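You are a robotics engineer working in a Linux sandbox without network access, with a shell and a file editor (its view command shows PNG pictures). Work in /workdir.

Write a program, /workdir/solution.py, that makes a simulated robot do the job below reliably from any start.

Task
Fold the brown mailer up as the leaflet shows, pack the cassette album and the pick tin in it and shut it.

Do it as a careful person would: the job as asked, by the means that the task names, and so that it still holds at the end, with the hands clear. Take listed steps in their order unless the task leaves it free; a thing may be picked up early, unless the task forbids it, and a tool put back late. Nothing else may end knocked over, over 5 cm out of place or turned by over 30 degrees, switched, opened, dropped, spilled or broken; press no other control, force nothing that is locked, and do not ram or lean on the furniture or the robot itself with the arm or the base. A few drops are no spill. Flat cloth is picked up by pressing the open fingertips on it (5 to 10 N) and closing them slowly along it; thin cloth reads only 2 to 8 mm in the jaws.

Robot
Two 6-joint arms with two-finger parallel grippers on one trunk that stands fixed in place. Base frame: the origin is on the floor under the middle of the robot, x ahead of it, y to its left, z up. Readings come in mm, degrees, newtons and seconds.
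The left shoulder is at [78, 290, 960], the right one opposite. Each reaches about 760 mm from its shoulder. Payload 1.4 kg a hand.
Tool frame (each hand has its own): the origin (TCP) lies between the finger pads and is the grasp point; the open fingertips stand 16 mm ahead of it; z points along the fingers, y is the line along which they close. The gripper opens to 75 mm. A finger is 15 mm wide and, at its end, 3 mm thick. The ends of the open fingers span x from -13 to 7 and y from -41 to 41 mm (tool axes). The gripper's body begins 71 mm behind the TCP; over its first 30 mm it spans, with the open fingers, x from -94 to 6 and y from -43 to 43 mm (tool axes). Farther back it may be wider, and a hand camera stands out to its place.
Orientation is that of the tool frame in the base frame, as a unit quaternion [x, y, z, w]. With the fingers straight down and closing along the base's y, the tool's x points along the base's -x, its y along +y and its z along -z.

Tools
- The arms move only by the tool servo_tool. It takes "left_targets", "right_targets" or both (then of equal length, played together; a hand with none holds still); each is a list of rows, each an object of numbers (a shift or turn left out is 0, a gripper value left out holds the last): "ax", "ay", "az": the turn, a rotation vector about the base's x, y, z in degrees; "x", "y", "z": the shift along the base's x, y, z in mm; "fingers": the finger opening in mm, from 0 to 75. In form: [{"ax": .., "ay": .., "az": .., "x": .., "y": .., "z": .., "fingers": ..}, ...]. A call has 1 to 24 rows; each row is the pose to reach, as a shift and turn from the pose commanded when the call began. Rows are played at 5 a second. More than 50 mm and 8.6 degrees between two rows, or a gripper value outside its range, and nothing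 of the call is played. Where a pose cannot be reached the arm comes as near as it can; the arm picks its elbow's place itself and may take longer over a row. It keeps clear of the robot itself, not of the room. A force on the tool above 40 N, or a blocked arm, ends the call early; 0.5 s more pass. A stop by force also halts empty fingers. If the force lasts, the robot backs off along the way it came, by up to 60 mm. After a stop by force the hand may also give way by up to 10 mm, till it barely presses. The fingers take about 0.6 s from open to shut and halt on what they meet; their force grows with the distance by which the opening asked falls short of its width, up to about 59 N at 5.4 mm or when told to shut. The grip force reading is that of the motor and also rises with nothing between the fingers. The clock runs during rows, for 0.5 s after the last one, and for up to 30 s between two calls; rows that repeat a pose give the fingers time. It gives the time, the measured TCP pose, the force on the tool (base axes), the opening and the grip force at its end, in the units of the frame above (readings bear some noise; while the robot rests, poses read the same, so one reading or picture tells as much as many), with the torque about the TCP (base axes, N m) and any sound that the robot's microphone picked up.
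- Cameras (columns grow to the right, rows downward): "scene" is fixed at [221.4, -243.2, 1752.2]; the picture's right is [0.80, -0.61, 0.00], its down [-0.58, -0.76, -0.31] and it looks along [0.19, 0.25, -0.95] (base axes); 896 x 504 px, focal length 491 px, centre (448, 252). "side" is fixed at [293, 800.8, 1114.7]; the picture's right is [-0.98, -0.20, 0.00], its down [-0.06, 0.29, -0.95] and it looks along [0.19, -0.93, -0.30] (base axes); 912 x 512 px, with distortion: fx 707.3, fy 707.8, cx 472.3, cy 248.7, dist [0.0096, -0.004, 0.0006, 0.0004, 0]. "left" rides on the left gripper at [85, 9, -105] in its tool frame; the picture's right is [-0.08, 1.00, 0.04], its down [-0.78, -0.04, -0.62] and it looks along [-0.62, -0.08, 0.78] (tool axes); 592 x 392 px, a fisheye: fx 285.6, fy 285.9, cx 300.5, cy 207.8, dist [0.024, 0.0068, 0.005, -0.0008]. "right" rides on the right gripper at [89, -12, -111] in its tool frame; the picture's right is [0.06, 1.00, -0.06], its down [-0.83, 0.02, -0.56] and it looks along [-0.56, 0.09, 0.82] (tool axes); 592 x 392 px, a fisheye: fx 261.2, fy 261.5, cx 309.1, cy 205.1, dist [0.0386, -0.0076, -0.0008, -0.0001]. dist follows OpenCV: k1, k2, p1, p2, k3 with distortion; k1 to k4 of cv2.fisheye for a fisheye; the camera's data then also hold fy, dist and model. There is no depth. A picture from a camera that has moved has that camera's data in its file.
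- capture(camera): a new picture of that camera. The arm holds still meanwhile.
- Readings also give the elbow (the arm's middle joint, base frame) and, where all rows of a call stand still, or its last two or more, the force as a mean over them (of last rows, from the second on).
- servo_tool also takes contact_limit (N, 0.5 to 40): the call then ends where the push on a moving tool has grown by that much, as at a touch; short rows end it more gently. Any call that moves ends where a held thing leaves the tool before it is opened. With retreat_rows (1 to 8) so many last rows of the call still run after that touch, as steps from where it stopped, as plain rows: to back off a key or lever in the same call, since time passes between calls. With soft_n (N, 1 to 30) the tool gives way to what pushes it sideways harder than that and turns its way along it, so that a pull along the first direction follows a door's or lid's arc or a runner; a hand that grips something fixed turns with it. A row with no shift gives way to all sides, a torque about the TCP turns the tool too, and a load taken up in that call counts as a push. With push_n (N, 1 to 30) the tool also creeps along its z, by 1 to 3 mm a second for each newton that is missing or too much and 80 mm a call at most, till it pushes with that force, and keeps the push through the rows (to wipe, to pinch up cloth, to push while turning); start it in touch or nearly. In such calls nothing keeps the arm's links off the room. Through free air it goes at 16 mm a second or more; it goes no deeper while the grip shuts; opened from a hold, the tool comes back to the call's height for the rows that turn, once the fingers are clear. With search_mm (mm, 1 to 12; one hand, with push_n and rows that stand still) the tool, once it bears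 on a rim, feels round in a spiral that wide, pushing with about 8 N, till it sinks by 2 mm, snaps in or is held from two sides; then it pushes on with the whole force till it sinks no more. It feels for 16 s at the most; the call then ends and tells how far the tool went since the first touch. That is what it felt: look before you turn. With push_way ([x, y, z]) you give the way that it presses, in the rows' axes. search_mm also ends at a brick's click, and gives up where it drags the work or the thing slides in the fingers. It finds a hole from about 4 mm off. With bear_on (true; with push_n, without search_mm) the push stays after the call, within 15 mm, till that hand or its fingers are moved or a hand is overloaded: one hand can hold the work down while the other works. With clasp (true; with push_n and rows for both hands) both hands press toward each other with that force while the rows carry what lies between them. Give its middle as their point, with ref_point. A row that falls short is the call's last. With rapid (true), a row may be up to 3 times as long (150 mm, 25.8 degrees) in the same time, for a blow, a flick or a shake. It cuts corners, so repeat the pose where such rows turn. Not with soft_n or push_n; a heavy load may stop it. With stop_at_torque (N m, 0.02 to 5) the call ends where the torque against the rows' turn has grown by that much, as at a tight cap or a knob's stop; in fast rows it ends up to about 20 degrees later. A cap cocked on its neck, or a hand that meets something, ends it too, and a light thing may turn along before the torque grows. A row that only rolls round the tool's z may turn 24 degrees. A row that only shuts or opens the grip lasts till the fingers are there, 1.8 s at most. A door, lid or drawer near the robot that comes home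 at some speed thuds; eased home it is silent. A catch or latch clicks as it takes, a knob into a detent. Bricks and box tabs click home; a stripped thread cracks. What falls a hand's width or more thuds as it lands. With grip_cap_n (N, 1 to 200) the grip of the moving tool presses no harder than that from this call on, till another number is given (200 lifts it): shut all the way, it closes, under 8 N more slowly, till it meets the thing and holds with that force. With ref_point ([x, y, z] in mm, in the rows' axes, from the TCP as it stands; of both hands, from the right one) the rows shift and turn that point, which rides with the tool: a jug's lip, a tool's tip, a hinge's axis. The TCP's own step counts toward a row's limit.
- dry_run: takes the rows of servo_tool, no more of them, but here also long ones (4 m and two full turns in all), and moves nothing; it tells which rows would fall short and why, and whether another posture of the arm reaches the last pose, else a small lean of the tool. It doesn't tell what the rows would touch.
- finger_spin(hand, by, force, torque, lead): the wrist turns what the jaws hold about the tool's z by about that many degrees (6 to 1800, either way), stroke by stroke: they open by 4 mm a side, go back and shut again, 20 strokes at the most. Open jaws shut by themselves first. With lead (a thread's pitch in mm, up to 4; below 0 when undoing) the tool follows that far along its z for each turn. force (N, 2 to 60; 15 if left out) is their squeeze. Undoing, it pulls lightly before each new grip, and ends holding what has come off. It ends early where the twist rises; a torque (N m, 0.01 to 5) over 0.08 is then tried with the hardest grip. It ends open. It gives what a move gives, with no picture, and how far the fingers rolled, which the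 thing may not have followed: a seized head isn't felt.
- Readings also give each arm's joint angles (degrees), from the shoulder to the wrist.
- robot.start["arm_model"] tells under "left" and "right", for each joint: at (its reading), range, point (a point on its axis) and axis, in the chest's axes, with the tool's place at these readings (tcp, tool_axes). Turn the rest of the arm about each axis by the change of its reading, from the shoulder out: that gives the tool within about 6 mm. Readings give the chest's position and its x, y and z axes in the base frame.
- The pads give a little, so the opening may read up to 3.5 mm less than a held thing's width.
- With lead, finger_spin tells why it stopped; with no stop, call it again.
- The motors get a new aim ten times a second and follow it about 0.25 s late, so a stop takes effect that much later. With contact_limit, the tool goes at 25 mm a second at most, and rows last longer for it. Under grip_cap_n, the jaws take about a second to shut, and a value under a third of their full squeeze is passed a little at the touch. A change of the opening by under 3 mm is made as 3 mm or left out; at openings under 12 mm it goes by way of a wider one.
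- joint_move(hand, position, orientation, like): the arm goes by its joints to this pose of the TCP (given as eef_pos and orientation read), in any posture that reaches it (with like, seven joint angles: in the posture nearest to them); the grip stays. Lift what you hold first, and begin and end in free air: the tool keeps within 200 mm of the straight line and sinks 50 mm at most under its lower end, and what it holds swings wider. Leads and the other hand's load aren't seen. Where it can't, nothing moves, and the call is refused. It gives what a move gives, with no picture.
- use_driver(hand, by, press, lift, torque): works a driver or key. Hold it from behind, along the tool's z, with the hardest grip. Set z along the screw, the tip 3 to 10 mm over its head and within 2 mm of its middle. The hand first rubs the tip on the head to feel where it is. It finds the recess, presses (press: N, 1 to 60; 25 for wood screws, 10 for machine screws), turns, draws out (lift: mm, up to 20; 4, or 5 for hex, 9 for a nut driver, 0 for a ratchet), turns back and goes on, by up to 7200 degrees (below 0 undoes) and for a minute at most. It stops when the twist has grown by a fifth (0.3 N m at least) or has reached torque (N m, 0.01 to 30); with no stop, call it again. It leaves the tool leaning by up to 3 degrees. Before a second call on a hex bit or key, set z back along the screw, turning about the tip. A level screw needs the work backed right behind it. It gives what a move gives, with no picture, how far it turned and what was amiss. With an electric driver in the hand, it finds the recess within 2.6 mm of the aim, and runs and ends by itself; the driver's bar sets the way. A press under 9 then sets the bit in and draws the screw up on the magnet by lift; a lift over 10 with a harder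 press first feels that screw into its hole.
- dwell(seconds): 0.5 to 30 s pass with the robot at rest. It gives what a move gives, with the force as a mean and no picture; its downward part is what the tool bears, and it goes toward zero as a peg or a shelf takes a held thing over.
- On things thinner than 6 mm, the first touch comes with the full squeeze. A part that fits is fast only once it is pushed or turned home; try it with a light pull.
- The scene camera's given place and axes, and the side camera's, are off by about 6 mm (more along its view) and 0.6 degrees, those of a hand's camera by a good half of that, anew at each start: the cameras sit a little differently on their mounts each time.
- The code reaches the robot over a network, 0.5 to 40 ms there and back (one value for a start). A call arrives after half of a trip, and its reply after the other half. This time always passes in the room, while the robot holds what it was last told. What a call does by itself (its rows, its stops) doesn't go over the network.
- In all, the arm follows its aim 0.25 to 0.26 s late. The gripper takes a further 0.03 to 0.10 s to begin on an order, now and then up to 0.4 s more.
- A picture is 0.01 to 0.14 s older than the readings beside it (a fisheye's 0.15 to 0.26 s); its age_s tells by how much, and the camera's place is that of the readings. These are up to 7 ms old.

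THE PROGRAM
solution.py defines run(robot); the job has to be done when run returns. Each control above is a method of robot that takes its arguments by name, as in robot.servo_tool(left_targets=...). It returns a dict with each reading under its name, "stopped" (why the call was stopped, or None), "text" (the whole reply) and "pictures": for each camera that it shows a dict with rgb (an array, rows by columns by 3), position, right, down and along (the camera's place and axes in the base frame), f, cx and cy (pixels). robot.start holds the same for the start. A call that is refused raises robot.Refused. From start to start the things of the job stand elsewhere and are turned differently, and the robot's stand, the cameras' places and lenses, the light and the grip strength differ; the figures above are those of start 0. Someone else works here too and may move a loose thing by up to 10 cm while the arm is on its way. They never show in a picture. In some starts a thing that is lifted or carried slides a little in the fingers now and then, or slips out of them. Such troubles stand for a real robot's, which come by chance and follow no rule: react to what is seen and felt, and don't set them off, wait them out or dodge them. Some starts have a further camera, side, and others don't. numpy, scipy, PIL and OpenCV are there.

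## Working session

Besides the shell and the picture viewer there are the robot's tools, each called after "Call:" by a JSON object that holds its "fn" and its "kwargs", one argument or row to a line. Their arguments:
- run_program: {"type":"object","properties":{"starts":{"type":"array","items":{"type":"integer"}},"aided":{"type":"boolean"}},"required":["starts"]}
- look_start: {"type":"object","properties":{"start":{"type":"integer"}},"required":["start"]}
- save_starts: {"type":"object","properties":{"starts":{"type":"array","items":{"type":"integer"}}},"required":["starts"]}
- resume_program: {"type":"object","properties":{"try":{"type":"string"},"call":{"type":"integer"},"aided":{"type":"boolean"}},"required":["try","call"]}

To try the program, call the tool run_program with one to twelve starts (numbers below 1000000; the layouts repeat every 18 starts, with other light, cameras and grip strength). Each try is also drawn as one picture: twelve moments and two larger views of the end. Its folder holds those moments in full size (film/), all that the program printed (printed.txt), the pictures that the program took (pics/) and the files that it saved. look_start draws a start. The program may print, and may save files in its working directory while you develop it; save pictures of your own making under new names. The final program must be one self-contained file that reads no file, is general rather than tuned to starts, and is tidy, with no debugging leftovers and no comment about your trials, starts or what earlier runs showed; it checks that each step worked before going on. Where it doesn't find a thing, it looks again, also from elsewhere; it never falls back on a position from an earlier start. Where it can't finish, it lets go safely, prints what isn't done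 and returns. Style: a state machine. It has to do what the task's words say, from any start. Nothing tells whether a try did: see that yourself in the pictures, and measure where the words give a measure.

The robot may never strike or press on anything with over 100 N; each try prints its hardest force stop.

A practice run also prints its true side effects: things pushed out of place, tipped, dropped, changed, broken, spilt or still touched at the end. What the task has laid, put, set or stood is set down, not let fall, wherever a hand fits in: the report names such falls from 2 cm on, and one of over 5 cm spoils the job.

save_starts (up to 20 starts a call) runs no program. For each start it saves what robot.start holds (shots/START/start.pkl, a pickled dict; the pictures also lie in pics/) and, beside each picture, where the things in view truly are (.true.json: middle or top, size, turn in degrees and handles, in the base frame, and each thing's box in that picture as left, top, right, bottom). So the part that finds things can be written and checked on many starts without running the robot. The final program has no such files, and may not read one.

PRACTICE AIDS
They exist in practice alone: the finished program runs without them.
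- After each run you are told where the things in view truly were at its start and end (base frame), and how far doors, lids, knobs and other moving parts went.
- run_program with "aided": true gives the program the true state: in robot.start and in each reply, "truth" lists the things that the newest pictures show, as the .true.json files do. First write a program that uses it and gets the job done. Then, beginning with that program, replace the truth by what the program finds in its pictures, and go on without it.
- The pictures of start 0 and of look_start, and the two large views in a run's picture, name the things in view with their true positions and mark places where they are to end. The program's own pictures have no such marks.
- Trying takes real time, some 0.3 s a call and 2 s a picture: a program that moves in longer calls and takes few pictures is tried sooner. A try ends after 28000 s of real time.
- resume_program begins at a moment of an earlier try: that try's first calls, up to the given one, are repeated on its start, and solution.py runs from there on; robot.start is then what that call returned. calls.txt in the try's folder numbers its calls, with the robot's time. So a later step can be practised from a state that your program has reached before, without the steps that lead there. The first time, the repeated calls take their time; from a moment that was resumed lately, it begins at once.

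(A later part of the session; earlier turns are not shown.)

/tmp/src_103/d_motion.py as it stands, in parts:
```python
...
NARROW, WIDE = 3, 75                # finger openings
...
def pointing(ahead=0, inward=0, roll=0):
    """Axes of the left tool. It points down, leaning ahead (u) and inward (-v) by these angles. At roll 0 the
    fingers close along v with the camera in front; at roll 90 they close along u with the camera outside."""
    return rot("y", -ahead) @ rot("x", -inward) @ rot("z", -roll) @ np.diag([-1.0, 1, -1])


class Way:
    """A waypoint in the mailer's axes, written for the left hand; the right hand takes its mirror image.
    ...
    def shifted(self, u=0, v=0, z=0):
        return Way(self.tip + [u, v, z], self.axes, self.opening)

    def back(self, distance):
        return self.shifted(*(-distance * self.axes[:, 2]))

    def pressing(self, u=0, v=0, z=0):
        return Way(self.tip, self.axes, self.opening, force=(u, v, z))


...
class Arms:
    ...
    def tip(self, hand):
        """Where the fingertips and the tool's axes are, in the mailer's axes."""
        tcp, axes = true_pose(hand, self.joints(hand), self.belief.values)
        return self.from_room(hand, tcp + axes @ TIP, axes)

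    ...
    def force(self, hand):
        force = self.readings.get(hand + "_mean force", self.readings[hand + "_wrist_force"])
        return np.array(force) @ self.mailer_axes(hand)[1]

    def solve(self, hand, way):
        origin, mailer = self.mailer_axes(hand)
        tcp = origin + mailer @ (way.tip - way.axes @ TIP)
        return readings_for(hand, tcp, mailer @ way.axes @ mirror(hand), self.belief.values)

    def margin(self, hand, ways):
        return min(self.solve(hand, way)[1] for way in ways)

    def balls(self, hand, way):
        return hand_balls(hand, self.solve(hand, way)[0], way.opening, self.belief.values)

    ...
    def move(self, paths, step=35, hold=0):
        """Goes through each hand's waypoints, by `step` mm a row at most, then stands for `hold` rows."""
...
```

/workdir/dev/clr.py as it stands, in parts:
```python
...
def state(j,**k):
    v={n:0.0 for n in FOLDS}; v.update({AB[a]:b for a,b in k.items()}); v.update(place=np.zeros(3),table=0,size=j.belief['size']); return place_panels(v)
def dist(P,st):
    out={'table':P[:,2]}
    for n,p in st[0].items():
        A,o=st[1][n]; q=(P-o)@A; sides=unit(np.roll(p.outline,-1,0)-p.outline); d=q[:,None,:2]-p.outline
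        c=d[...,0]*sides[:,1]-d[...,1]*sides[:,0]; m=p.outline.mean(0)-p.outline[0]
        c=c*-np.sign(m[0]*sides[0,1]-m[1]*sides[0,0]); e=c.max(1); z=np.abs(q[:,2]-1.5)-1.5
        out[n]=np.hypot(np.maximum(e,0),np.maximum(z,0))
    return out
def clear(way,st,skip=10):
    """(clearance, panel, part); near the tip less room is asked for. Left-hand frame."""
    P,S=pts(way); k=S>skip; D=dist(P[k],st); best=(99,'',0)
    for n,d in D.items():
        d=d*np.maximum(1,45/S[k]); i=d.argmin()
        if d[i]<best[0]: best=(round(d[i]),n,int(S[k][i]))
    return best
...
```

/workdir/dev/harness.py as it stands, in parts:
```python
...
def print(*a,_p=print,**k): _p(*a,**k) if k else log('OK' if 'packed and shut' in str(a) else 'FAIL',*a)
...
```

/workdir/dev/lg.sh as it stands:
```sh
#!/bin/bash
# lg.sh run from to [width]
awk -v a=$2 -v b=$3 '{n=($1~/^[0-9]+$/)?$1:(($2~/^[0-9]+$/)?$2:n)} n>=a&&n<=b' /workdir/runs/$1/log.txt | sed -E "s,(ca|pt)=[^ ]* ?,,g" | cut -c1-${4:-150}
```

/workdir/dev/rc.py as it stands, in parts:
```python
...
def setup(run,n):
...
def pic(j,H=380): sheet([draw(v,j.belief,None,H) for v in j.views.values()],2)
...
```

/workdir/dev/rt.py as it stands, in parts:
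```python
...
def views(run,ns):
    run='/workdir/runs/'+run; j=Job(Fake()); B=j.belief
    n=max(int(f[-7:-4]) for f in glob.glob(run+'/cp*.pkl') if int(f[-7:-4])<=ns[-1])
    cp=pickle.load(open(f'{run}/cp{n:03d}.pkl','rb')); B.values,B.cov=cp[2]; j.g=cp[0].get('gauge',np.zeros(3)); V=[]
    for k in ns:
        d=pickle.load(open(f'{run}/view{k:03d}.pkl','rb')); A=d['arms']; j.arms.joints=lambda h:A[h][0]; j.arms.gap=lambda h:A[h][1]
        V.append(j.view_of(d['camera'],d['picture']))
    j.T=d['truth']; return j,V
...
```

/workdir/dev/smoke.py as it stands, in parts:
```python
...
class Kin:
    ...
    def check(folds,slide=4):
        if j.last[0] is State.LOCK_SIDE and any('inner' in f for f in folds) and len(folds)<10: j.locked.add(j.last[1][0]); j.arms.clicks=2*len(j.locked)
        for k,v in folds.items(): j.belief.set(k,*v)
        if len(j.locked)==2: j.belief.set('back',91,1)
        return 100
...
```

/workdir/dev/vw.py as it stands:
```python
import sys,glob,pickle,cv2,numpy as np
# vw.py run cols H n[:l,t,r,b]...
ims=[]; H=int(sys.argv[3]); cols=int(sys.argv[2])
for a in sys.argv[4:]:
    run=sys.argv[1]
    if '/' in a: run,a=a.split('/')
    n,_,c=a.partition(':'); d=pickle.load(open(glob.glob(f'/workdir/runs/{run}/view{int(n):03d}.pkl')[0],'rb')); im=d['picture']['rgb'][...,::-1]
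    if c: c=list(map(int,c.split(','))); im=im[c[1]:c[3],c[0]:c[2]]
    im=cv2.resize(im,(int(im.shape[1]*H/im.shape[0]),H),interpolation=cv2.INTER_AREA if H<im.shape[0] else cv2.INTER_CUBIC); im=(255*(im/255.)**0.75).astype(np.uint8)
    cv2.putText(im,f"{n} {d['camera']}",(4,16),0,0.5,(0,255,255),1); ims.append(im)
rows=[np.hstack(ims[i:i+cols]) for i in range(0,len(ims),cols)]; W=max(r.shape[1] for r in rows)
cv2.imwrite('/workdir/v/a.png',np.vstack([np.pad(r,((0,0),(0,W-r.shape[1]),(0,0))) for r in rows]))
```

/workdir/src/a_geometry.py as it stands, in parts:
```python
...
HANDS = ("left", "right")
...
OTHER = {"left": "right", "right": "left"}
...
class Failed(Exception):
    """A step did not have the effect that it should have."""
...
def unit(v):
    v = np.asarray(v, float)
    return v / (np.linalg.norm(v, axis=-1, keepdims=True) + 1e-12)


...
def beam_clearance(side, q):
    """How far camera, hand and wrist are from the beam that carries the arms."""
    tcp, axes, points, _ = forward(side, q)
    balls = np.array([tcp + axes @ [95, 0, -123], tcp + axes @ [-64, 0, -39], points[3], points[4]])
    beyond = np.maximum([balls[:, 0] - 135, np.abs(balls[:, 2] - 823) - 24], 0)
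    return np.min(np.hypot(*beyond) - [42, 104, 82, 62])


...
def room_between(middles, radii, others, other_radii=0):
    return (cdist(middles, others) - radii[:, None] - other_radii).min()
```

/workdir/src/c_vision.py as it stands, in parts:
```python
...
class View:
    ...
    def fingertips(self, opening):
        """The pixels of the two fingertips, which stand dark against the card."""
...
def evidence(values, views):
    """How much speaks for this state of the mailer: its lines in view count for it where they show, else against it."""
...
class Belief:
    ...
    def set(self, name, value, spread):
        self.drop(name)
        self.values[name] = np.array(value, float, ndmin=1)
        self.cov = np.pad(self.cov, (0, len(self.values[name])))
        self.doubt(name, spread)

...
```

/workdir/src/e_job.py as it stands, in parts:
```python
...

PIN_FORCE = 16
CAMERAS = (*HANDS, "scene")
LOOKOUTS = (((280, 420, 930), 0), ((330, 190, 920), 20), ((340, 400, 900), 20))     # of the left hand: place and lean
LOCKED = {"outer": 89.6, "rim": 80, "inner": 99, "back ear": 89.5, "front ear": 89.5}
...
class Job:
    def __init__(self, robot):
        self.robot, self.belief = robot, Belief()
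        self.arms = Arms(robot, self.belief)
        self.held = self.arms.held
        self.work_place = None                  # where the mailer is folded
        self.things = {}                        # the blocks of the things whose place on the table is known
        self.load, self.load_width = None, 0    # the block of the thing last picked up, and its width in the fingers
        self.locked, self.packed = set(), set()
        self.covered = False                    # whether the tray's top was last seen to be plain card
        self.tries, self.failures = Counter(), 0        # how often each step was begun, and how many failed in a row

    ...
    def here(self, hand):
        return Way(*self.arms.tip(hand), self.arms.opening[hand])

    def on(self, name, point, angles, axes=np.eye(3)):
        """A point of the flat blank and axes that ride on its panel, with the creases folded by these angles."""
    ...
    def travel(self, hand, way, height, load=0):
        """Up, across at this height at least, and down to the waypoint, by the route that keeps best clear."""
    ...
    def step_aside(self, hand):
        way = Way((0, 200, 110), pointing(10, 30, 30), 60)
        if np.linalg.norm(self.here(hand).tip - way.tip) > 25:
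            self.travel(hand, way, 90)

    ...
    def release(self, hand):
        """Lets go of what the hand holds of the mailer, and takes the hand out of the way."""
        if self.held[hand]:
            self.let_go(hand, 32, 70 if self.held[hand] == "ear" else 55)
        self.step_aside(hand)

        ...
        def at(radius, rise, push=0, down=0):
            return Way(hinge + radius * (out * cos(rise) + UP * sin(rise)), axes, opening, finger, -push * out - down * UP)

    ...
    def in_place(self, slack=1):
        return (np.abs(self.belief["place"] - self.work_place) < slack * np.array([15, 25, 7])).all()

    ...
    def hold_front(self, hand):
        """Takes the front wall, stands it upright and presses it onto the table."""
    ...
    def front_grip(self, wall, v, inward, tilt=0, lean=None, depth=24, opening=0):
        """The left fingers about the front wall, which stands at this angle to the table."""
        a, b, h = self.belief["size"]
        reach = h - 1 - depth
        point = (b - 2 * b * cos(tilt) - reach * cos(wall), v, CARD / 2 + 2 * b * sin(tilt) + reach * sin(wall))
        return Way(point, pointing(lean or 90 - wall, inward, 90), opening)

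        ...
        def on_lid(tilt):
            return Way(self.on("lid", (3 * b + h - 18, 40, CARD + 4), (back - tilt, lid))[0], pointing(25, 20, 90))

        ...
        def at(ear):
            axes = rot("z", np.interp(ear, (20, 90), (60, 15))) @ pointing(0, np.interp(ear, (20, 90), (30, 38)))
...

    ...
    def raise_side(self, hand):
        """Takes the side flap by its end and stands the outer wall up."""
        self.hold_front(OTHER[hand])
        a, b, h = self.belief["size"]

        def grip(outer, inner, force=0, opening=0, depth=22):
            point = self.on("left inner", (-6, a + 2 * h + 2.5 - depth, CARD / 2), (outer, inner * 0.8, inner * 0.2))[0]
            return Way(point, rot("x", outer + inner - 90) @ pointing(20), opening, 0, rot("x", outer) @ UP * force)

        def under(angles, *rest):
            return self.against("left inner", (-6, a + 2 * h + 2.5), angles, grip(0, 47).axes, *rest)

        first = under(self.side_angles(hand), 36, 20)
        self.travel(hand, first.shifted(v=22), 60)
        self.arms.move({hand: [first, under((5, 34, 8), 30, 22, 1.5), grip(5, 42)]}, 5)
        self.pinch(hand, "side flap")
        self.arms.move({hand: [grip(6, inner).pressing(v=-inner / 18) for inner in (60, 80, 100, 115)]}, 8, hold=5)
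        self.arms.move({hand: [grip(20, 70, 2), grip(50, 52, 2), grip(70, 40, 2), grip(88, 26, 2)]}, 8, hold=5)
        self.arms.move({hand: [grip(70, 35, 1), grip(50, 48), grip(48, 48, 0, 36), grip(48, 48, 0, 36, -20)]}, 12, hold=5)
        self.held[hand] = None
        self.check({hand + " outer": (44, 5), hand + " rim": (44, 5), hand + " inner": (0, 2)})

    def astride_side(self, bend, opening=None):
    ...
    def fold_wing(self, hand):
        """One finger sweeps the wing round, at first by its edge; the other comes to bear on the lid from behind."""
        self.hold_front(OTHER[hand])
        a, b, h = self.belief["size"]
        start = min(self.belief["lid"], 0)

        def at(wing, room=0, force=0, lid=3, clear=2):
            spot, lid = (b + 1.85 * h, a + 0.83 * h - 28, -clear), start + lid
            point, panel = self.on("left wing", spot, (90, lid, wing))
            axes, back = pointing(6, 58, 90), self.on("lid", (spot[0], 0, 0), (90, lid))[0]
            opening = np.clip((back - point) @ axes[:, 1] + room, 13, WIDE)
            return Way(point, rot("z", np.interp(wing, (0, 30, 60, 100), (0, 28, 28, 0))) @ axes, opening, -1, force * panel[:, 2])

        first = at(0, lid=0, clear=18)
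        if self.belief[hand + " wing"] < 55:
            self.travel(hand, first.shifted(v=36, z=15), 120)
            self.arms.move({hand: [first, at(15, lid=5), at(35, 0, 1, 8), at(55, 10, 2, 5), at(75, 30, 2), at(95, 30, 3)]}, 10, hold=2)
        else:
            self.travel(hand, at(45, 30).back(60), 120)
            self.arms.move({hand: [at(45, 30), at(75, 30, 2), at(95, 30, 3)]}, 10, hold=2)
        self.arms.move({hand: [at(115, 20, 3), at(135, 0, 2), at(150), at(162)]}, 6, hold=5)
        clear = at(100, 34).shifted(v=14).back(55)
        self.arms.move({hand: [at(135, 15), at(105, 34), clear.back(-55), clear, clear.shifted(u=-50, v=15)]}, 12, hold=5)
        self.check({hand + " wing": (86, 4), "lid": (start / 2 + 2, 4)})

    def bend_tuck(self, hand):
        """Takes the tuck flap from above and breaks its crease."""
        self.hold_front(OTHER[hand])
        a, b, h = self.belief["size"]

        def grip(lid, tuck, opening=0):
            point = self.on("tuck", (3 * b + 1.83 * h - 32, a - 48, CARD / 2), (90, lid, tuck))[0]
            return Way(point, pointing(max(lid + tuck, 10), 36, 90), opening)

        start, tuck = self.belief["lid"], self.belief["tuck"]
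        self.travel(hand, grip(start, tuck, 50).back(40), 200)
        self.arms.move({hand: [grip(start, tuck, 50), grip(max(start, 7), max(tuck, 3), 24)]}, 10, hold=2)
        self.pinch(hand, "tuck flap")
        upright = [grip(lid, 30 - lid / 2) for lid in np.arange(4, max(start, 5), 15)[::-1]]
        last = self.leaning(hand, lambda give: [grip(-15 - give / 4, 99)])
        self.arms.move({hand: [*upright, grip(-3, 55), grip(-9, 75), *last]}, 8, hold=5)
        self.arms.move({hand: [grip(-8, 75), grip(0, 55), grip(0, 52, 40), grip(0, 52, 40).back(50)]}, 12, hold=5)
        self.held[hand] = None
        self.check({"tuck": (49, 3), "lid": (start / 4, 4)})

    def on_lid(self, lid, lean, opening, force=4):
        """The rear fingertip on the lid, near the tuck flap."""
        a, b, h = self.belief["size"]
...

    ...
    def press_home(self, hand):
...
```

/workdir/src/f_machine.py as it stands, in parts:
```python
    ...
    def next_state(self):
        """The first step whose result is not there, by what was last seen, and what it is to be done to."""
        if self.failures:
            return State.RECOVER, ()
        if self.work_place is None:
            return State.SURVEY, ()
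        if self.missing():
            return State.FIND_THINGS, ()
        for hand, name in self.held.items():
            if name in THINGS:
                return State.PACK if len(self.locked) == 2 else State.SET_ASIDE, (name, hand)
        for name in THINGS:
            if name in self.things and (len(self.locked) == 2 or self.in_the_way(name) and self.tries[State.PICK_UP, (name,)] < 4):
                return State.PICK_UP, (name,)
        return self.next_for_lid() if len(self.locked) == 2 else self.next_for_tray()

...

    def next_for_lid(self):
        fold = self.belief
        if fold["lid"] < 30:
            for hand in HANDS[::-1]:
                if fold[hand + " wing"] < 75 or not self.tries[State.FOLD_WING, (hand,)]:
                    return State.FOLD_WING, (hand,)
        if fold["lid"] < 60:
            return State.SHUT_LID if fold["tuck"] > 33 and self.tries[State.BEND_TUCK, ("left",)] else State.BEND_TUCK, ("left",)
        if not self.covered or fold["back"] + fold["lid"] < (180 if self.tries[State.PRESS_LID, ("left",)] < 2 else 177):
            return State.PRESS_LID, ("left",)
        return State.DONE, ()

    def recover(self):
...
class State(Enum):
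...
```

```bash
cd /workdir && dev/lg.sh 104_start41 350 470 160 | grep -v -E "let_go|hold_front"
```

```text
351 VIS 48 e(4 0 0) rlw:83/68 | F:90 |  1s
352 travel l(91 152 119) g12 e(0 1 0) F(-2 -1 0)  
353 fold_wing l(65 87 105) g61 e(1 -2 0) F(-2 3 0)  bm=[416,2,747]-92/0 L=0 llw=97
354 fold_wing l(60 63 102) g14 e(2 3 -2) F(-2 4 1)  bm=[417,1,747]-93/0 B=91 L=4 llw=156
355 fold_wing l(12 160 133) g64 e(-1 0 -1) F(2 0 0)  llw=82
358 VIS 43 e(3 0 0) rlw:79/68 | llw:84 L:2 |  3s
358 STATE BEND_TUCK left t=737
359 travel l(52 70 233) g50 e(-1 -3 1) F(-2 0 -1)  L=0
360 bend_tuck l(47 51 197) g24 e(1 1 -2) F(2 0 1)  L=3
362 bend_tuck l(79 51 179) g2 e(1 2 0) F(-1 2 3)  B=87 L=-11 T=98
363 bend_tuck l(18 81 217) g40 e(1 2 -1) F(1 -1 0)  B=89 L=-1 T=48
366 VIS 59 e(2 -1 0) rlw:78/68 | T:50 L:-1 |  3s
366 STATE SHUT_LID left t=754
370 travel r(3 200 112) g60 e(3 0 2) F(-2 0 0)  
373 VIS 62 e(3 -1 -1) rlw:78/68 |  |  1s
374 travel l(64 1 229) g43 e(-1 1 3) F(0 0 1)  
   !! 375 stopped in row 23 (left hand): the held thing left the tool; the commanded pose is now the
375 shut_lid l(36 2 139) g30 e(8 2 -7) F(2 -1 1)  bm=[398,6,747]-93/0 B=90 L=-4 T=144
377 shut_lid l(-9 -3 110) g36 e(23 -3 40) F(0 6 26)  bm=[375,6,749]-94/2 riw=82 rwt=97 rlw=64 B=92 L=30 T=163 llw=83
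378 shut_lid l(-8 -15 97) g66 e(50 -15 26) F(-2 4 24)  bm=[393,-3,762]-97/13 riw=84 rwt=95 rlw=68 B=90 L=28 T=112 llw=82
379 press_home l(7 -18 91) g67 e(66 -18 40) F(-3 8 34)  bm=[393,-4,764]-97/15 rwt=96 row=89 rlw=73 B=89 L=32 T=123
380 press_home l(-7 -17 94) g66 e(52 -17 35) F(-4 5 24)  bm=[392,-4,760]-97/11 rlw=74 B=88 T=114
381 unpin l(-1 -17 157) g66 e(7 0 3) F(0 0 -1)  bm=[391,-4,747]-97/0 rwt=95 row=90 rlw=75 B=89 L=14 T=92
382 travel l(-2 202 110) g60 e(-2 2 0) F(0 0 1)  bm=[385,9,747]-92/0 
386 VIS 74 e(3 0 0) rwt:80/95 riw:99/84 | L:18 T:88 |  5s
391 VIS 75 e(3 0 0) rwt:80/95 riw:99/84 | L:19 T:87 |  4s
391 STATE SHUT_LID left t=799
392 travel r(-1 199 108) g60 e(-1 -1 -2) F(1 0 0)  
395 VIS 77 e(3 0 0) rwt:80/95 riw:99/84 |  |  1s
396 travel l(27 -2 188) g74 e(-1 -2 -2) F(0 0 1)  B=91 L=16
   !! 397 stopped in row 20 (left hand): the held thing left the tool; the commanded pose is now the
397 shut_lid l(3 5 126) g30 e(4 5 -1) F(2 -1 -2)  bm=[349,16,750]-94/2 B=90 L=6 T=145
398 shut_lid l(-10 -5 108) g37 e(21 -5 38) F(0 8 28)  bm=[338,10,748]-94/1 rwt=97 rlw=70 L=31 T=162 F=90 llw=84
399 shut_lid l(-6 -16 96) g66 e(52 -16 25) F(-2 2 23)  bm=[365,1,759]-99/11 rwt=95 rlw=73 L=30 T=110 llw=82
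   !! 400 stopped in row 7 (left hand): the force on the tool passed its limit at 41 N (the readings
400 press_home l(16 -24 107) g66 e(74 -24 56) F(-2 4 10)  bm=[366,1,757]-99/9 B=89 L=26 T=114
FAIL While trying to shut the lid: a move was stopped: stopped in row 7 (left hand): the force on the tool passed its limit at 41 N (the readings are from after
400 STATE RECOVER t=833
407 travel l(-17 203 95) g60 e(-17 3 -15) F(0 0 0)  
408 travel r(-2 200 108) g60 e(-2 0 -2) F(0 0 0)  
411 VIS 62 e(1 0 -1) rwt:80/95 riw:99/84 | F:89 B:90 L:17 T:91 lfe:90 lbe:90 llw:80 low:90 lwt:80 liw:99 rfe:90 rbe:90 rlw:77 row:90 rwt:80 riw:99 | L=15 4s
411 STATE SHUT_LID left t=849
412 travel r(1 201 110) g60 e(1 1 0) F(1 0 0)  
415 VIS 64 e(0 0 -1) rwt:80/95 riw:99/84 |  |  1s
416 travel l(37 0 195) g75 e(1 0 0) F(-2 0 0)  
   !! 417 stopped in row 19 (left hand): the held thing left the tool; the commanded pose is now the
417 shut_lid l(7 5 129) g29 e(3 5 -2) F(3 -1 -1)  bm=[325,14,751]-98/3 L=2 T=146
418 shut_lid l(-9 -3 108) g37 e(23 -3 39) F(0 8 29)  bm=[315,9,749]-100/2 rwt=97 rlw=70 L=31 T=162 llw=83
419 shut_lid l(-6 -16 97) g66 e(51 -16 26) F(-4 4 28)  bm=[335,-2,762]-102/13 rwt=95 rlw=74 B=89 T=112 llw=82
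420 press_home l(14 -20 92) g67 e(73 -20 41) F(-3 9 36)  bm=[336,-3,764]-102/16 rwt=96 rlw=72 B=88 L=32 T=126
421 press_home l(-1 -19 94) g66 e(57 -19 35) F(-3 5 26)  bm=[335,-3,760]-102/11 row=89 rlw=74 B=87 L=33 T=117
422 unpin l(5 -18 156) g66 e(6 0 2) F(0 0 -1)  bm=[334,-3,747]-102/0 rwt=95 row=90 rlw=75 B=89 L=13 T=90
423 travel l(-1 200 109) g60 e(-1 0 -1) F(0 0 1)  bm=[328,12,747]-109/0 L=12
427 VIS 72 e(-1 1 0) rwt:80/95 riw:99/84 | L:11 T:88 |  5s
432 VIS 72 e(-1 1 0) rwt:80/95 riw:99/84 | L:12 T:82 |  3s
432 STATE SHUT_LID left t=887
433 travel r(1 201 109) g60 e(1 1 -1) F(0 0 0)  T=76
436 VIS 69 e(-1 0 0) rwt:80/95 riw:99/84 |  |  1s
437 travel l(45 0 199) g74 e(1 0 0) F(-2 0 -1)  
   !! 438 stopped in row 19 (left hand): the held thing left the tool; the commanded pose is now the
438 shut_lid l(13 4 133) g30 e(4 4 -2) F(3 -1 -2)  bm=[297,26,749]-110/1 L=4 T=145
439 shut_lid l(-6 -1 111) g37 e(26 -1 41) F(-1 5 27) M-4  bm=[288,27,750]-110/2 riw=82 rwt=97 rlw=70 B=91 L=30 T=160 llw=84
440 shut_lid l(1 -11 96) g67 e(59 -11 25) F(-3 4 28)  bm=[301,16,766]-113/17 riw=84 rwt=95 rlw=74 B=90 T=117 llw=82
441 press_home l(20 -12 91) g68 e(78 -12 40) F(-1 6 34)  bm=[302,15,767]-113/18 rwt=96 rlw=72 B=88 L=32 T=130
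442 press_home l(10 -12 93) g67 e(69 -12 34) F(-2 5 25)  bm=[301,15,765]-113/16 rlw=74 T=123
443 unpin l(17 -11 156) g66 e(7 1 3) F(0 0 -1)  bm=[298,16,747]-113/0 rwt=95 rlw=75 B=89 L=10 T=84
444 travel l(-1 200 108) g60 e(-1 0 -2) F(0 0 0)  bm=[297,25,747]-116/0 L=12
448 VIS 68 e(0 0 0) rwt:80/95 riw:99/84 | L:11 T:88 |  6s
453 VIS 72 e(0 0 0) rwt:80/95 riw:99/84 | L:11 T:84 |  3s
453 STATE FOLD_WING right t=934
454 travel r(1 200 110) g60 e(1 0 0) F(0 0 0)  
455 travel l(-69 44 68) g35 e(-2 -1 0) F(0 0 0)  T=77
458 drag l(-67 46 28) g2 e(-1 1 1) F(-2 1 -1)  bm=[411,-2,748]-90/0 F=89
461 VIS 56 e(1 -1 0) llw:74/82 rwt:80/95 riw:99/84 | F:90 |  1s
465 VIS 54 e(0 0 0) llw:74/82 rwt:80/95 riw:99/84 | F:90 |  1s
466 travel r(38 165 136) g51 e(-1 2 0) F(-1 0 0)  
467 fold_wing r(63 85 105) g61 e(0 -4 0) F(-2 2 0)  bm=[411,1,747]-89/0 rlw=105 L=13
468 fold_wing r(58 60 101) g13 e(2 1 -3) F(-3 5 0)  bm=[414,4,747]-87/0 rlw=158 L=10
469 fold_wing r(12 159 132) g64 e(0 -1 -2) F(2 0 0)  bm=[413,4,747]-87/0 rlw=87
```

```bash
cd /workdir && dev/lg.sh 104_start41 470 570 160 | grep -v -E "let_go|hold_front"; python3 dev/vw.py 103_start41 3 392 338 339 340:300,150,700,450 ; cp v/a.png v/b.png; python3 - <<'P'
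from dev.rc import *
for run,n in(('103_start41',340),('104_start41',373),('104_start41',366)):
    j,f,s=setup(run,n); v=j.post
    for V in j.views.values(): print(run,n,V.camera[:1],[round(evidence({**v,'right wing':np.array([w*1.])},[V])) for w in range(56,100,4)])
j,f,s=setup('104_start41',373); j.belief.values=j.post; pic(j)
P
```

```text
472 VIS 52 e(0 -1 0) llw:74/82 rwt:80/95 riw:99/84 | rlw:86 L:11 |  3s
472 STATE FOLD_WING left t=979
476 travel l(3 199 111) g60 e(3 -1 1) F(-2 0 0)  
477 travel r(-67 43 64) g36 e(-2 -2 -3) F(0 0 0)  L=12
483 VIS 46 e(1 -1 -1) llw:74/82 rwt:80/95 riw:99/84 | F:89 |  1s
484 travel l(37 164 136) g49 e(-2 1 0) F(1 0 0)  
485 fold_wing l(66 87 106) g61 e(2 -2 2) F(-2 1 0)  bm=[415,1,747]-88/0 L=13 llw=104
486 fold_wing l(59 61 101) g14 e(2 1 -2) F(-2 5 0)  bm=[417,-1,747]-90/0 L=9 llw=157
487 fold_wing l(13 161 134) g64 e(0 1 0) F(2 0 0)  llw=88
490 VIS 49 e(1 -1 0) rwt:80/95 riw:99/84 | llw:88 L:12 |  3s
490 STATE SHUT_LID left t=1013
494 travel r(3 201 112) g60 e(3 1 2) F(-1 0 0)  
497 VIS 73 e(0 0 -1) rwt:80/95 riw:99/84 |  |  1s
498 travel l(46 -3 197) g73 e(3 -3 -1) F(-1 0 0)  L=12
   !! 499 stopped in row 20 (left hand): the held thing left the tool; the commanded pose is now the
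499 shut_lid l(9 6 131) g29 e(1 6 -3) F(2 0 -1)  bm=[377,1,747]-90/0 B=90 L=3 T=147
500 shut_lid l(-27 -1 77) g29 e(4 -1 7) F(-3 1 8)  bm=[385,-3,747]-93/0 rlw=88 B=91 L=55 T=148
501 shut_lid l(-36 -6 77) g67 e(21 -6 6) F(1 1 6)  bm=[399,-2,747]-102/0 L=60 T=125
502 press_home l(-37 -9 62) g68 e(22 -9 11) F(-4 4 17)  bm=[401,-6,747]-100/0 B=90 L=72 T=124
503 press_home l(-41 -10 69) g66 e(18 -10 10) F(2 -1 3)  bm=[399,-5,747]-99/0 B=91 L=70 T=119
504 unpin l(-37 -11 132) g66 e(4 -1 2) F(-1 0 -1)  bm=[400,-6,747]-99/0 rlw=87 L=37 T=96
505 travel l(-2 200 110) g60 e(-2 0 0) F(0 0 0)  
509 VIS 66 e(-2 0 0) rwt:80/95 riw:99/84 | L:37 T:93 |  5s
514 VIS 65 e(-3 0 0) rwt:80/95 riw:99/84 | L:37 T:93 |  3s
514 STATE SHUT_LID left t=1054
515 travel l(-180 406 187) g73 e(2 0 0) F(-1 -1 0)  
516 travel r(-2 199 109) g60 e(-2 -1 -1) F(1 0 0)  
517 travel r(-49 427 188) g74 e(3 2 1) F(-2 0 -1)  
FAIL Could not shut the lid. Not done: shut the mailer.
END bm=[400,-6,747]-99/0 rbe=90 riw=84 rwt=95 row=90 rlw=87 B=91 rfe=90 L=37 T=96 F=89 liw=99 lwt=80 lfe=90 low=90 lbe=90 llw=88 l=[744,-56,878]-91/0
103_start41 340 l [5, 6, 6, 6, 6, 6, 6, 5, 5, 5, 5]
103_start41 340 r [20, 21, 20, 19, 17, 16, 16, 16, 15, 15, 15]
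103_start41 340 s [12, 12, 13, 13, 14, 14, 14, 13, 12, 10, 10]
104_start41 373 l [28, 28, 28, 28, 28, 27, 27, 26, 25, 24, 24]
104_start41 373 r [24, 25, 25, 24, 24, 24, 23, 23, 23, 23, 23]
104_start41 373 s [14, 15, 14, 14, 13, 14, 14, 14, 14, 14, 14]
104_start41 366 l [24, 24, 24, 24, 23, 23, 22, 22, 21, 21, 20]
104_start41 366 r [6, 6, 10, 10, 9, 9, 9, 8, 8, 8, 8]
104_start41 366 s [14, 16, 17, 17, 18, 18, 19, 19, 18, 16, 14]
```

View /workdir/v/a.png

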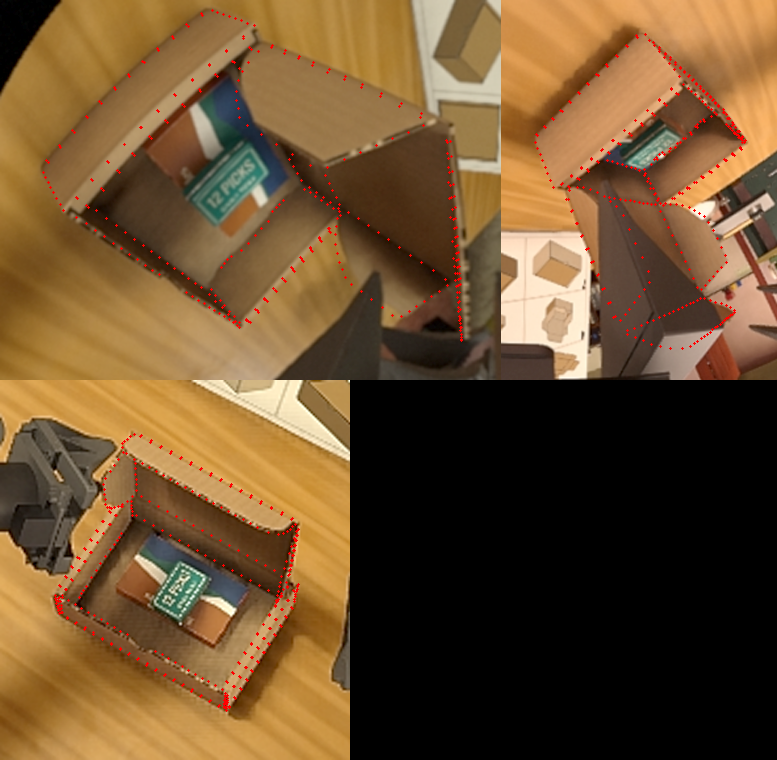

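```bash
cd /workdir && sed -n '/^def hand_balls/,/^def beam/p' src/a_geometry.py; sed -n 30,80p dev/clr.py
```

```text
def hand_balls(hand, readings, opening, values, load=0):
    """Middles and radii of balls that fill the fingers, the hand with its camera, the wrist, and a load so long."""
    tcp, axes = true_pose(hand, readings, values)
    read, _, points, spins = forward(SIDE[hand], readings)
    balls = np.array([(x, s * (opening / 2 + y), z, r) for x, y, z, r in FINGER_BALLS for s in (-1, 1)] + BODY_BALLS
                     + [(s * load / 4, 0, 15 + load / 12, load / 3) for s in (-1, 1) if load])
    wrist = tcp - read + [points[3], points[4], points[4] + 70 * spins[4], 0.75 * points[3] + 0.25 * points[2]]
    return np.vstack([tcp + balls[:, :3] @ axes.T, wrist]), np.append(balls[:, 3], [42, 38, 38, 40])


def room_between(middles, radii, others, other_radii=0):
    return (cdist(middles, others) - radii[:, None] - other_radii).min()
    for z in np.arange(-200,-100,14):
        for t in range(0,360,30): P.append((-44+31*cos(t),31*sin(t),z)); S.append(150)
    for x in(75,102):
        for y in(-22,0,22):
            for z in(-95,-125): P.append((x,y,z)); S.append(200)
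    for x in range(-10,101,12): P.append((x,0,-135)); S.append(200)
    _C[op]=np.array(P,float),np.array(S); return _C[op]
def pts(way):
    P,S=cloud(way.opening); return way.tip+(P-TIP)@way.axes.T,S
AB={'F':'front','B':'back','L':'lid','T':'tuck',**{''.join(w[0] for w in n.split()):n for n in FOLDS if ' ' in n}}
def state(j,**k):
    v={n:0.0 for n in FOLDS}; v.update({AB[a]:b for a,b in k.items()}); v.update(place=np.zeros(3),table=0,size=j.belief['size']); return place_panels(v)
def dist(P,st):
    out={'table':P[:,2]}
    for n,p in st[0].items():
        A,o=st[1][n]; q=(P-o)@A; sides=unit(np.roll(p.outline,-1,0)-p.outline); d=q[:,None,:2]-p.outline
        c=d[...,0]*sides[:,1]-d[...,1]*sides[:,0]; m=p.outline.mean(0)-p.outline[0]
        c=c*-np.sign(m[0]*sides[0,1]-m[1]*sides[0,0]); e=c.max(1); z=np.abs(q[:,2]-1.5)-1.5
        out[n]=np.hypot(np.maximum(e,0),np.maximum(z,0))
    return out
def clear(way,st,skip=10):
    """(clearance, panel, part); near the tip less room is asked for. Left-hand frame."""
    P,S=pts(way); k=S>skip; D=dist(P[k],st); best=(99,'',0)
    for n,d in D.items():
        d=d*np.maximum(1,45/S[k]); i=d.argmin()
        if d[i]<best[0]: best=(round(d[i]),n,int(S[k][i]))
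    return best
def apart(wl,wr):
    from scipy.spatial import cKDTree
    return round(cKDTree(pts(wl)[0]).query(pts(wr)[0]*[1,-1,1])[0].min())
def low(way,v0=195):
    P=pts(way)[0]; P=P[P[:,1]>v0]; return round(P[:,2].min()) if len(P) else 999
def xrange_(j,ways,hand='left',y=0,yaw=0,m=2):
    p=j.belief.values['place'].copy(); ok=[]
    for x in range(280,501,10):
        j.belief.values['place'][:]=(x,y,yaw)
        if j.arms.margin(hand,ways)>=m: ok.append(x)
    j.belief.values['place'][:]=p; return (ok[0],ok[-1]) if ok else None
def record(j,f):
    """ways that f() would play: {hand:[ways]}"""
    R={h:[] for h in HANDS}
    def move(paths,*a,**k):
        for h,p in paths.items(): R[h]+=p
    j.arms.move=move; j.arms.settle=lambda h:None; j.arms.grip=lambda h,o:2.0; j.check=lambda *a,**k:None
    j.travel=lambda h,w,z:R[h].append(w); j.here=lambda h:R[h][-1]
    f(); return R
def ball(way,hand='left'): return (way.tip+way.axes@(np.array([-64,0,-39])-TIP))*[1,SIDE[hand],1]
def gapq(ql,qr,ol=3,orr=3):
    from scipy.spatial.distance import cdist
    C=[]
    for s,q,o in((1,ql,ol),(-1,qr,orr)):
```

```bash
cd /workdir && python3 - <<'P'
from dev.clr import *
for place,size,tb in(((395,-30,0),(89,54,53),730),((413,-5,0),(103,65,62),750),((435,-30,0),(89,65,53),750),((395,-5,0),(103,54,62),730)):
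    j=job(place,size,tb); a,b,h=size; crease=3*b+h-6
    def astride(lid,tuck,reach=35,room=0):
        front=j.on("tuck",(crease+reach,0,0),(91,lid,tuck))[0]; back=j.on("lid",(crease-35,0,0),(91,lid))[0]
        axes=pointing(max(lid+tuck/2-90,38-tuck/2,-8),36,90); return Way(front,axes,min((back-front)@axes[:,1]+room,WIDE),-1)
    print(place,size)
    for name,hold in(('hold',j.front_grip(89,a-52,38,0,None,28,2)),('open',j.front_grip(89,a-52,38,0,None,28,32)),('back',j.front_grip(89,a-52,38,0,None,28,32).back(55))):
        o=[]
        for L,T in((0,50),(8,65),(12,100),(14,133),(25,133),(35,133),(45,133),(55,133)):
            st=state(j,B=91,F=0,L=L,T=T,lw=86,rw=86); P,S=pts(hold); D=dist(P,st); d=min((D[k].min(),k) for k in('lid','tuck','left wing'))
            m,r=j.arms.balls('right',hold); q=(m-[*place[:2],tb])[-4:]; D=dist(q,st); d2=min((D[k]-r[-4:]).min() for k in('lid','tuck','right wing'))
            o.append(f"{L}:{d[0]:.0f}{d[1][:2]}/{d2:.0f}/{room_between(m,r,*j.arms.balls('left',astride(L,T,35,28*(T<110)))):.0f}")
        print('  ',name,*o)
P
```

```text
(395, -30, 0) (89, 54, 53)
   hold 0:19le/52/44 8:6tu/38/26 12:1tu/50/20 14:4le/56/25 25:1le/45/16 35:0tu/39/10 45:0le/41/-2 55:0le/29/-11
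   open 0:19le/52/44 8:6tu/38/26 12:1tu/50/20 14:4le/56/25 25:1le/45/16 35:0le/39/10 45:0le/41/-2 55:0le/29/-11
   back 0:29tu/83/59 8:15tu/77/51 12:13tu/85/51 14:13le/83/50 25:5le/77/32 35:1le/77/20 45:0le/76/17 55:0le/77/14
(413, -5, 0) (103, 65, 62)
   hold 0:34le/46/77 8:20le/43/55 12:11tu/44/43 14:12le/52/47 25:2le/45/34 35:1le/35/28 45:0le/32/18 55:0le/28/7
   open 0:34le/46/77 8:20le/43/55 12:11tu/44/43 14:12le/52/47 25:2le/45/34 35:1le/35/28 45:0le/32/18 55:0le/28/7
   back 0:34le/86/86 8:18tu/73/72 12:22tu/85/70 14:20le/82/74 25:10le/70/55 35:4le/66/39 45:2le/71/32 55:0li/67/28
(435, -30, 0) (89, 65, 53)
   hold 0:41le/53/70 8:27tu/47/47 12:18tu/48/33 14:17le/51/37 25:4le/45/23 35:1le/35/15 45:0le/32/8 55:0le/27/-5
   open 0:41le/53/70 8:27tu/47/47 12:18tu/48/33 14:17le/51/37 25:4le/45/23 35:1le/35/15 45:0le/32/8 55:0le/27/-5
   back 0:41le/90/75 8:25tu/77/60 12:27tu/85/58 14:27le/82/62 25:11le/70/44 35:6le/66/26 45:1le/71/18 55:0li/67/15
(395, -5, 0) (103, 54, 62)
   hold 0:12le/47/53 8:0tu/33/37 12:0tu/48/32 14:2le/56/36 25:1le/45/29 35:0tu/39/20 45:0le/42/9 55:0le/29/2
   open 0:12le/47/53 8:0tu/33/37 12:0tu/48/32 14:2le/56/36 25:0le/45/29 35:0le/39/20 45:0le/42/9 55:0le/29/2
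   back 0:23le/79/71 8:9tu/73/64 12:8tu/85/64 14:7le/83/61 25:5le/77/44 35:1le/77/34 45:0le/77/30 55:0tu/77/28
```

```bash
cd /workdir && python3 - <<'P'
from dev.clr import *
C=[(ah,inw,v) for ah in(20,30,40) for inw in(40,50,60) for v in(10,)]
for ah,inw,v in C:
  out=[]
  for place,size,tb in(((390,-30,0),(89,54,53),730),((405,-5,0),(103,65,62),750),((435,-30,0),(89,65,53),750),((390,-5,0),(103,54,62),750)):
    j=job(place,size,tb); a,b,h=size; crease=3*b+h-6
    def astride(lid,tuck,reach=35,room=0):
        front=j.on("tuck",(crease+reach,0,0),(91,lid,tuck))[0]; back=j.on("lid",(crease-35,0,0),(91,lid))[0]
        axes=pointing(max(lid+tuck/2-90,38-tuck/2,-8),36,90); return Way(front,axes,min((back-front)@axes[:,1]+room,WIDE),-1)
    hold=Way((-b-7,v,14),pointing(ah,inw,90)); m,r=j.arms.balls('right',hold)
    W=[astride(L,T,35,28*(T<110)) for L,T in((0,50),(8,65),(12,100),(14,133),(35,133),(55,133),(73,133))]
    W2=[j.on_lid(75,24,36),j.on_lid(76,4,50),j.on_lid(91,5,66)]
    out.append(f"m{j.arms.margin('right',[hold,hold.shifted(u=-20)]):.0f} b{beam_clearance(-1,j.arms.solve('right',hold.shifted(u=-20))[0]):.0f} "+','.join(f"{room_between(m,r,*j.arms.balls('left',w)):.0f}" for w in W[4:]+W2)+f" z{pts(hold)[0][pts(hold)[1]>20][:,2].min():.0f}")
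  print(ah,inw,v,' | '.join(out))
P
```

```text
20 40 10 m21 b41 16,-18,-33,-28,-8,-22 z26 | m23 b45 32,-3,-36,-19,-9,-19 z26 | m32 b75 28,-7,-35,-25,-7,-22 z26 | m21 b41 18,-11,-35,-23,-9,-19 z26
20 50 10 m19 b39 30,-2,-20,-10,6,-7 z1 | m22 b45 44,14,-15,-3,7,-4 z1 | m27 b75 42,7,-15,-7,8,-7 z1 | m20 b41 33,4,-15,-6,7,-4 z1
20 60 10 m11 b21 47,18,-3,11,21,12 z-23 | m19 b37 58,32,6,17,21,15 z-23 | m25 b61 56,26,0,13,21,12 z-23 | m17 b34 49,23,2,15,21,15 z-23
30 40 10 m12 b25 35,-6,-35,-15,3,-12 z21 | m16 b32 52,12,-34,-3,1,-11 z21 | m25 b59 48,5,-36,-10,2,-12 z21 | m14 b28 37,1,-36,-7,1,-11 z21
30 50 10 m4 b8 46,10,-16,2,16,3 z-2 | m14 b28 62,26,-14,9,18,3 z-2 | m22 b45 58,19,-16,5,18,3 z-2 | m13 b26 48,16,-16,6,17,4 z-2
30 60 10 m-3 b-7 59,26,1,18,26,18 z-24 | m5 b10 72,41,7,26,29,19 z-24 | m16 b32 71,35,5,21,28,18 z-24 | m4 b8 62,32,5,23,28,19 z-24
40 40 10 m-3 b-6 55,7,-34,-1,15,-1 z15 | m7 b14 72,27,-28,11,16,1 z15 | m12 b25 69,19,-32,4,16,-2 z15 | m7 b13 58,15,-31,6,15,1 z15
40 50 10 m-11 b-22 63,20,-12,13,21,10 z-4 | m-1 b-2 80,38,-7,23,28,12 z-4 | m6 b13 77,31,-10,17,24,10 z-4 | m-2 b-3 66,27,-9,19,25,13 z-4
40 60 10 m-17 b-34 71,37,9,27,28,19 z-24 | m-8 b-16 88,53,13,36,36,22 z-24 | m2 b4 86,46,10,30,31,19 z-24 | m-9 b-19 77,43,11,33,33,22 z-24
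```

```bash
cd /workdir && python3 - <<'P'
from dev.ed import *
rep('''        clear = at(100, 34).shifted(v=14).back(55)
        self.arms.move({hand: [at(135, 15), at(105, 34), clear.back(-55), clear, clear.shifted(u=-50, v=15)]}, 12, hold=5)
''','''        free = at(100, 20).shifted(v=18)
        self.arms.move({hand: [at(135, 2).shifted(2, 3), at(105, 10).shifted(2, 3), free]}, 6)
        self.arms.move({hand: [free.back(55), free.back(55).shifted(u=-50, v=15)]}, 15, hold=5)
        self.creased.add(hand + " wing")
''')
rep('''        self.locked, self.packed = set(), set()
''','''        self.locked, self.packed, self.creased = set(), set(), set()        # side walls, things, and flaps of the lid
''')
rep('''        """Takes the tuck flap from above and breaks its crease."""
        self.hold_front(OTHER[hand])
''','''        """Takes the tuck flap from above and breaks its crease."""
        if self.belief["lid"] < UPRIGHT:
            self.hold_front(OTHER[hand])
''')
rep('''        self.held[hand] = None
        self.check({"tuck"''','''        self.held[hand] = None
        self.creased.add("tuck")
        self.check({"tuck"''')
rep('''PIN_FORCE = 16
''','''PIN_FORCE = 16
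UPRIGHT = 22        # up to this angle, the lid leaves room for a hand at the front wall
''')
sub('shut_lid','''
    def astride_tuck(self, lid, tuck=133, reach=35, force=0, room=0):
        """The front fingertip on the tuck flap, this far from its crease, and the rear one on the lid."""
        a, b, h = self.belief["size"]
        crease = 3 * b + h - 6
        front = self.on("tuck", (crease + reach, 0, 0), (91, lid, tuck))[0]
        back = self.on("lid", (crease - 35, 0, 0), (91, lid))[0]
        axes = pointing(max(lid + tuck / 2 - 90, 38 - tuck / 2, -8), 36, 90)
        return Way(front, axes, min((back - front) @ axes[:, 1] + room, WIDE), -1, force * unit([b, 0, h] - front))

    def squeeze_tuck(self, hand):
        """Squeezes the tuck flap toward the lid between two fingertips. Gives the lid's angle then."""
        astride, start, h = self.astride_tuck, self.belief["lid"], self.belief["size"][2]
        tuck = min(self.belief["tuck"], 50 if self.tries[State.SHUT_LID, (hand,)] == 1 else 70)
        lid, push = min(start + 8, 42), 4 if tuck < 65 else 2
        first = astride(start, tuck, min(0.83 * h - 6, 42), 0, 28)
        self.travel(hand, first.shifted(10, 0, 14), 150)
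        self.arms.move({hand: [first, astride(lid, tuck + 15, 40, 1, 28), astride(lid + 2, 100, 38, push, 20),
                               astride(lid + 4, 120, 36, push, 4), astride(lid + 6, force=push - 1)]}, 5, hold=2)
        if np.linalg.norm(self.here(hand).tip - astride(lid + 6).tip) > 13 or self.arms.force(hand)[2] > 16:
            raise Failed("the fingers didn't get astride the tuck flap")
        return lid + 6

    def lower_lid(self, hand, start, end):
        """Lowers the lid with its squeezed tuck flap. If it sticks, a wing has landed on a side wall."""
        ways = [self.astride_tuck(angle).pressing(z=-3) for angle in np.linspace(start, end, 5)]
        self.arms.move({hand: ways}, 6, hold=2)
        if self.here(hand).tip[2] > ways[-1].tip[2] + 12:
            self.creased -= {"left wing", "right wing"}
            raise Failed("the lid doesn't go down")

    def shut_lid(self, hand):
        """Leads the tuck flap into the tray. While the lid is upright, the other hand keeps the tray from sliding."""
        helper, upright = OTHER[hand], self.belief["lid"] < UPRIGHT
        if upright and not self.in_place():
            self.hold_front(helper)
        self.release(helper)
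        self.check({})
        stop = Way((-self.belief["size"][1] - 7, 15, 20), pointing(22, 40, 90))
        if upright:
            self.travel(helper, stop.shifted(u=-16), 85)
            self.arms.move({helper: [stop]}, 6)
        lid = self.squeeze_tuck(hand)
        if upright:
            self.lower_lid(hand, lid, 36)
            self.arms.move({helper: [stop.shifted(-12, 10), stop.shifted(-12, 140, 40)]}, 20)
            self.step_aside(helper)
        self.lower_lid(hand, max(lid, 36), 73)
        self.arms.move({hand: [self.on_lid(75, 24, 36), self.on_lid(76, 4, 50), self.on_lid(80, 0, 66)]}, 4, hold=2)
        self.press_home(hand)
''')
sub('next_for_lid','''
    def next_for_lid(self):
        fold = self.belief
        for hand in HANDS[::-1]:
            if fold["lid"] < UPRIGHT and (fold[hand + " wing"] < 70 or hand + " wing" not in self.creased):
                return State.FOLD_WING, (hand,)
        if fold["lid"] < 60:
            return State.SHUT_LID if fold["tuck"] > 33 and "tuck" in self.creased else State.BEND_TUCK, ("left",)
        if not self.covered or fold["back"] + fold["lid"] < (175 if self.tries[State.PRESS_LID, ("left",)] else 179):
            return State.PRESS_LID, ("left",)
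        return State.DONE, ()
''','f_machine.py')
P
cat dev/smoke.py; dev/build.sh 'j.run()' 103_start41 325
```

```text
"""offline smoke test with a kinematic robot; vision stubbed"""
from dev.clr import *
Job.shows_in_tray=lambda s,n:False
import random
class Kin:
    class Refused(Exception): pass
    def __init__(s,pf):
        s.start=Fake.start; s.r={k:v for k,v in s.start.items() if k!='pictures'}; s.r.update(stopped=None,text='',left_wrist_force=[0,0,15],right_wrist_force=[0,0,15]); s.n=0; s.pf=pf
    def servo_tool(s,**k):
        s.n+=1; r=s.r=dict(s.r); r['stopped']=None
        for h in HANDS:
            rows=k.get(h+'_targets')
            if not rows: continue
            assert len(rows)<=24
            prev=dict.fromkeys(ROW_KEYS,0)
            for w in rows:
                d=np.linalg.norm([w[c]-prev[c] for c in 'xyz']); a=np.linalg.norm(turn_vector(turn([w['a'+c] for c in 'xyz'])@turn([prev['a'+c] for c in 'xyz']).T))
                if d>50 or a>8.6: print('   refused',d,a,s.job.last); raise s.Refused('too long')
                prev=w
            w=rows[-1]; r[h+'_eef_pos']=np.array(r[h+'_eef_pos'])+[w['x'],w['y'],w['z']]
            r[h+'_orientation']=Rotation.from_matrix(turn([w['ax'],w['ay'],w['az']])@Rotation.from_quat(r[h+'_orientation']).as_matrix()).as_quat()
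            if 'fingers' in w: r[h+'_finger_gap']=max(w['fingers'],s.job.load_width if s.job.last[0] in(State.PICK_UP,State.PACK,State.SET_ASIDE) else 2.5)
        if random.random()<s.pf: r['stopped']='force'
        return r
    def dwell(s,**k): return s.r
def go(run,n,pf=0,seed=0,verbose=False):
    random.seed(seed); r=Kin(pf); j=r.job=Job(r)
    a,b,c,T=pickle.load(open(f'/workdir/runs/{run}/cp{n:03d}.pkl','rb')); j.__dict__.update(a); j.tries=Counter(); j.belief.values,j.belief.cov=c
    def check(folds,slide=4):
        if j.last[0] is State.LOCK_SIDE and any('inner' in f for f in folds) and len(folds)<10: j.locked.add(j.last[1][0]); j.arms.clicks=2*len(j.locked)
        for k,v in folds.items(): j.belief.set(k,*v)
        if len(j.locked)==2: j.belief.set('back',91,1)
        return 100
    j.check=check
    def confirm(hand,name,block,*a): j.things[name]=block
    j.confirm=confirm; T0=dict(j.things)
    j.find_things=lambda: j.things.update({k:T0[k] for k in j.missing()})
    ns=j.next_state
    def n2():
        j.last=ns()
        if verbose: print(r.n,j.last[0].name,*j.last[1],end='; ')
        return j.last
    j.next_state=n2; j.run(); print(r.n)
if __name__=='__main__':
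    go('092_start4',27,0,0,True); go('092_start10',27,0)
    for s in range(3): go('092_start14',27,0.02*(s+1)**2,s)
```

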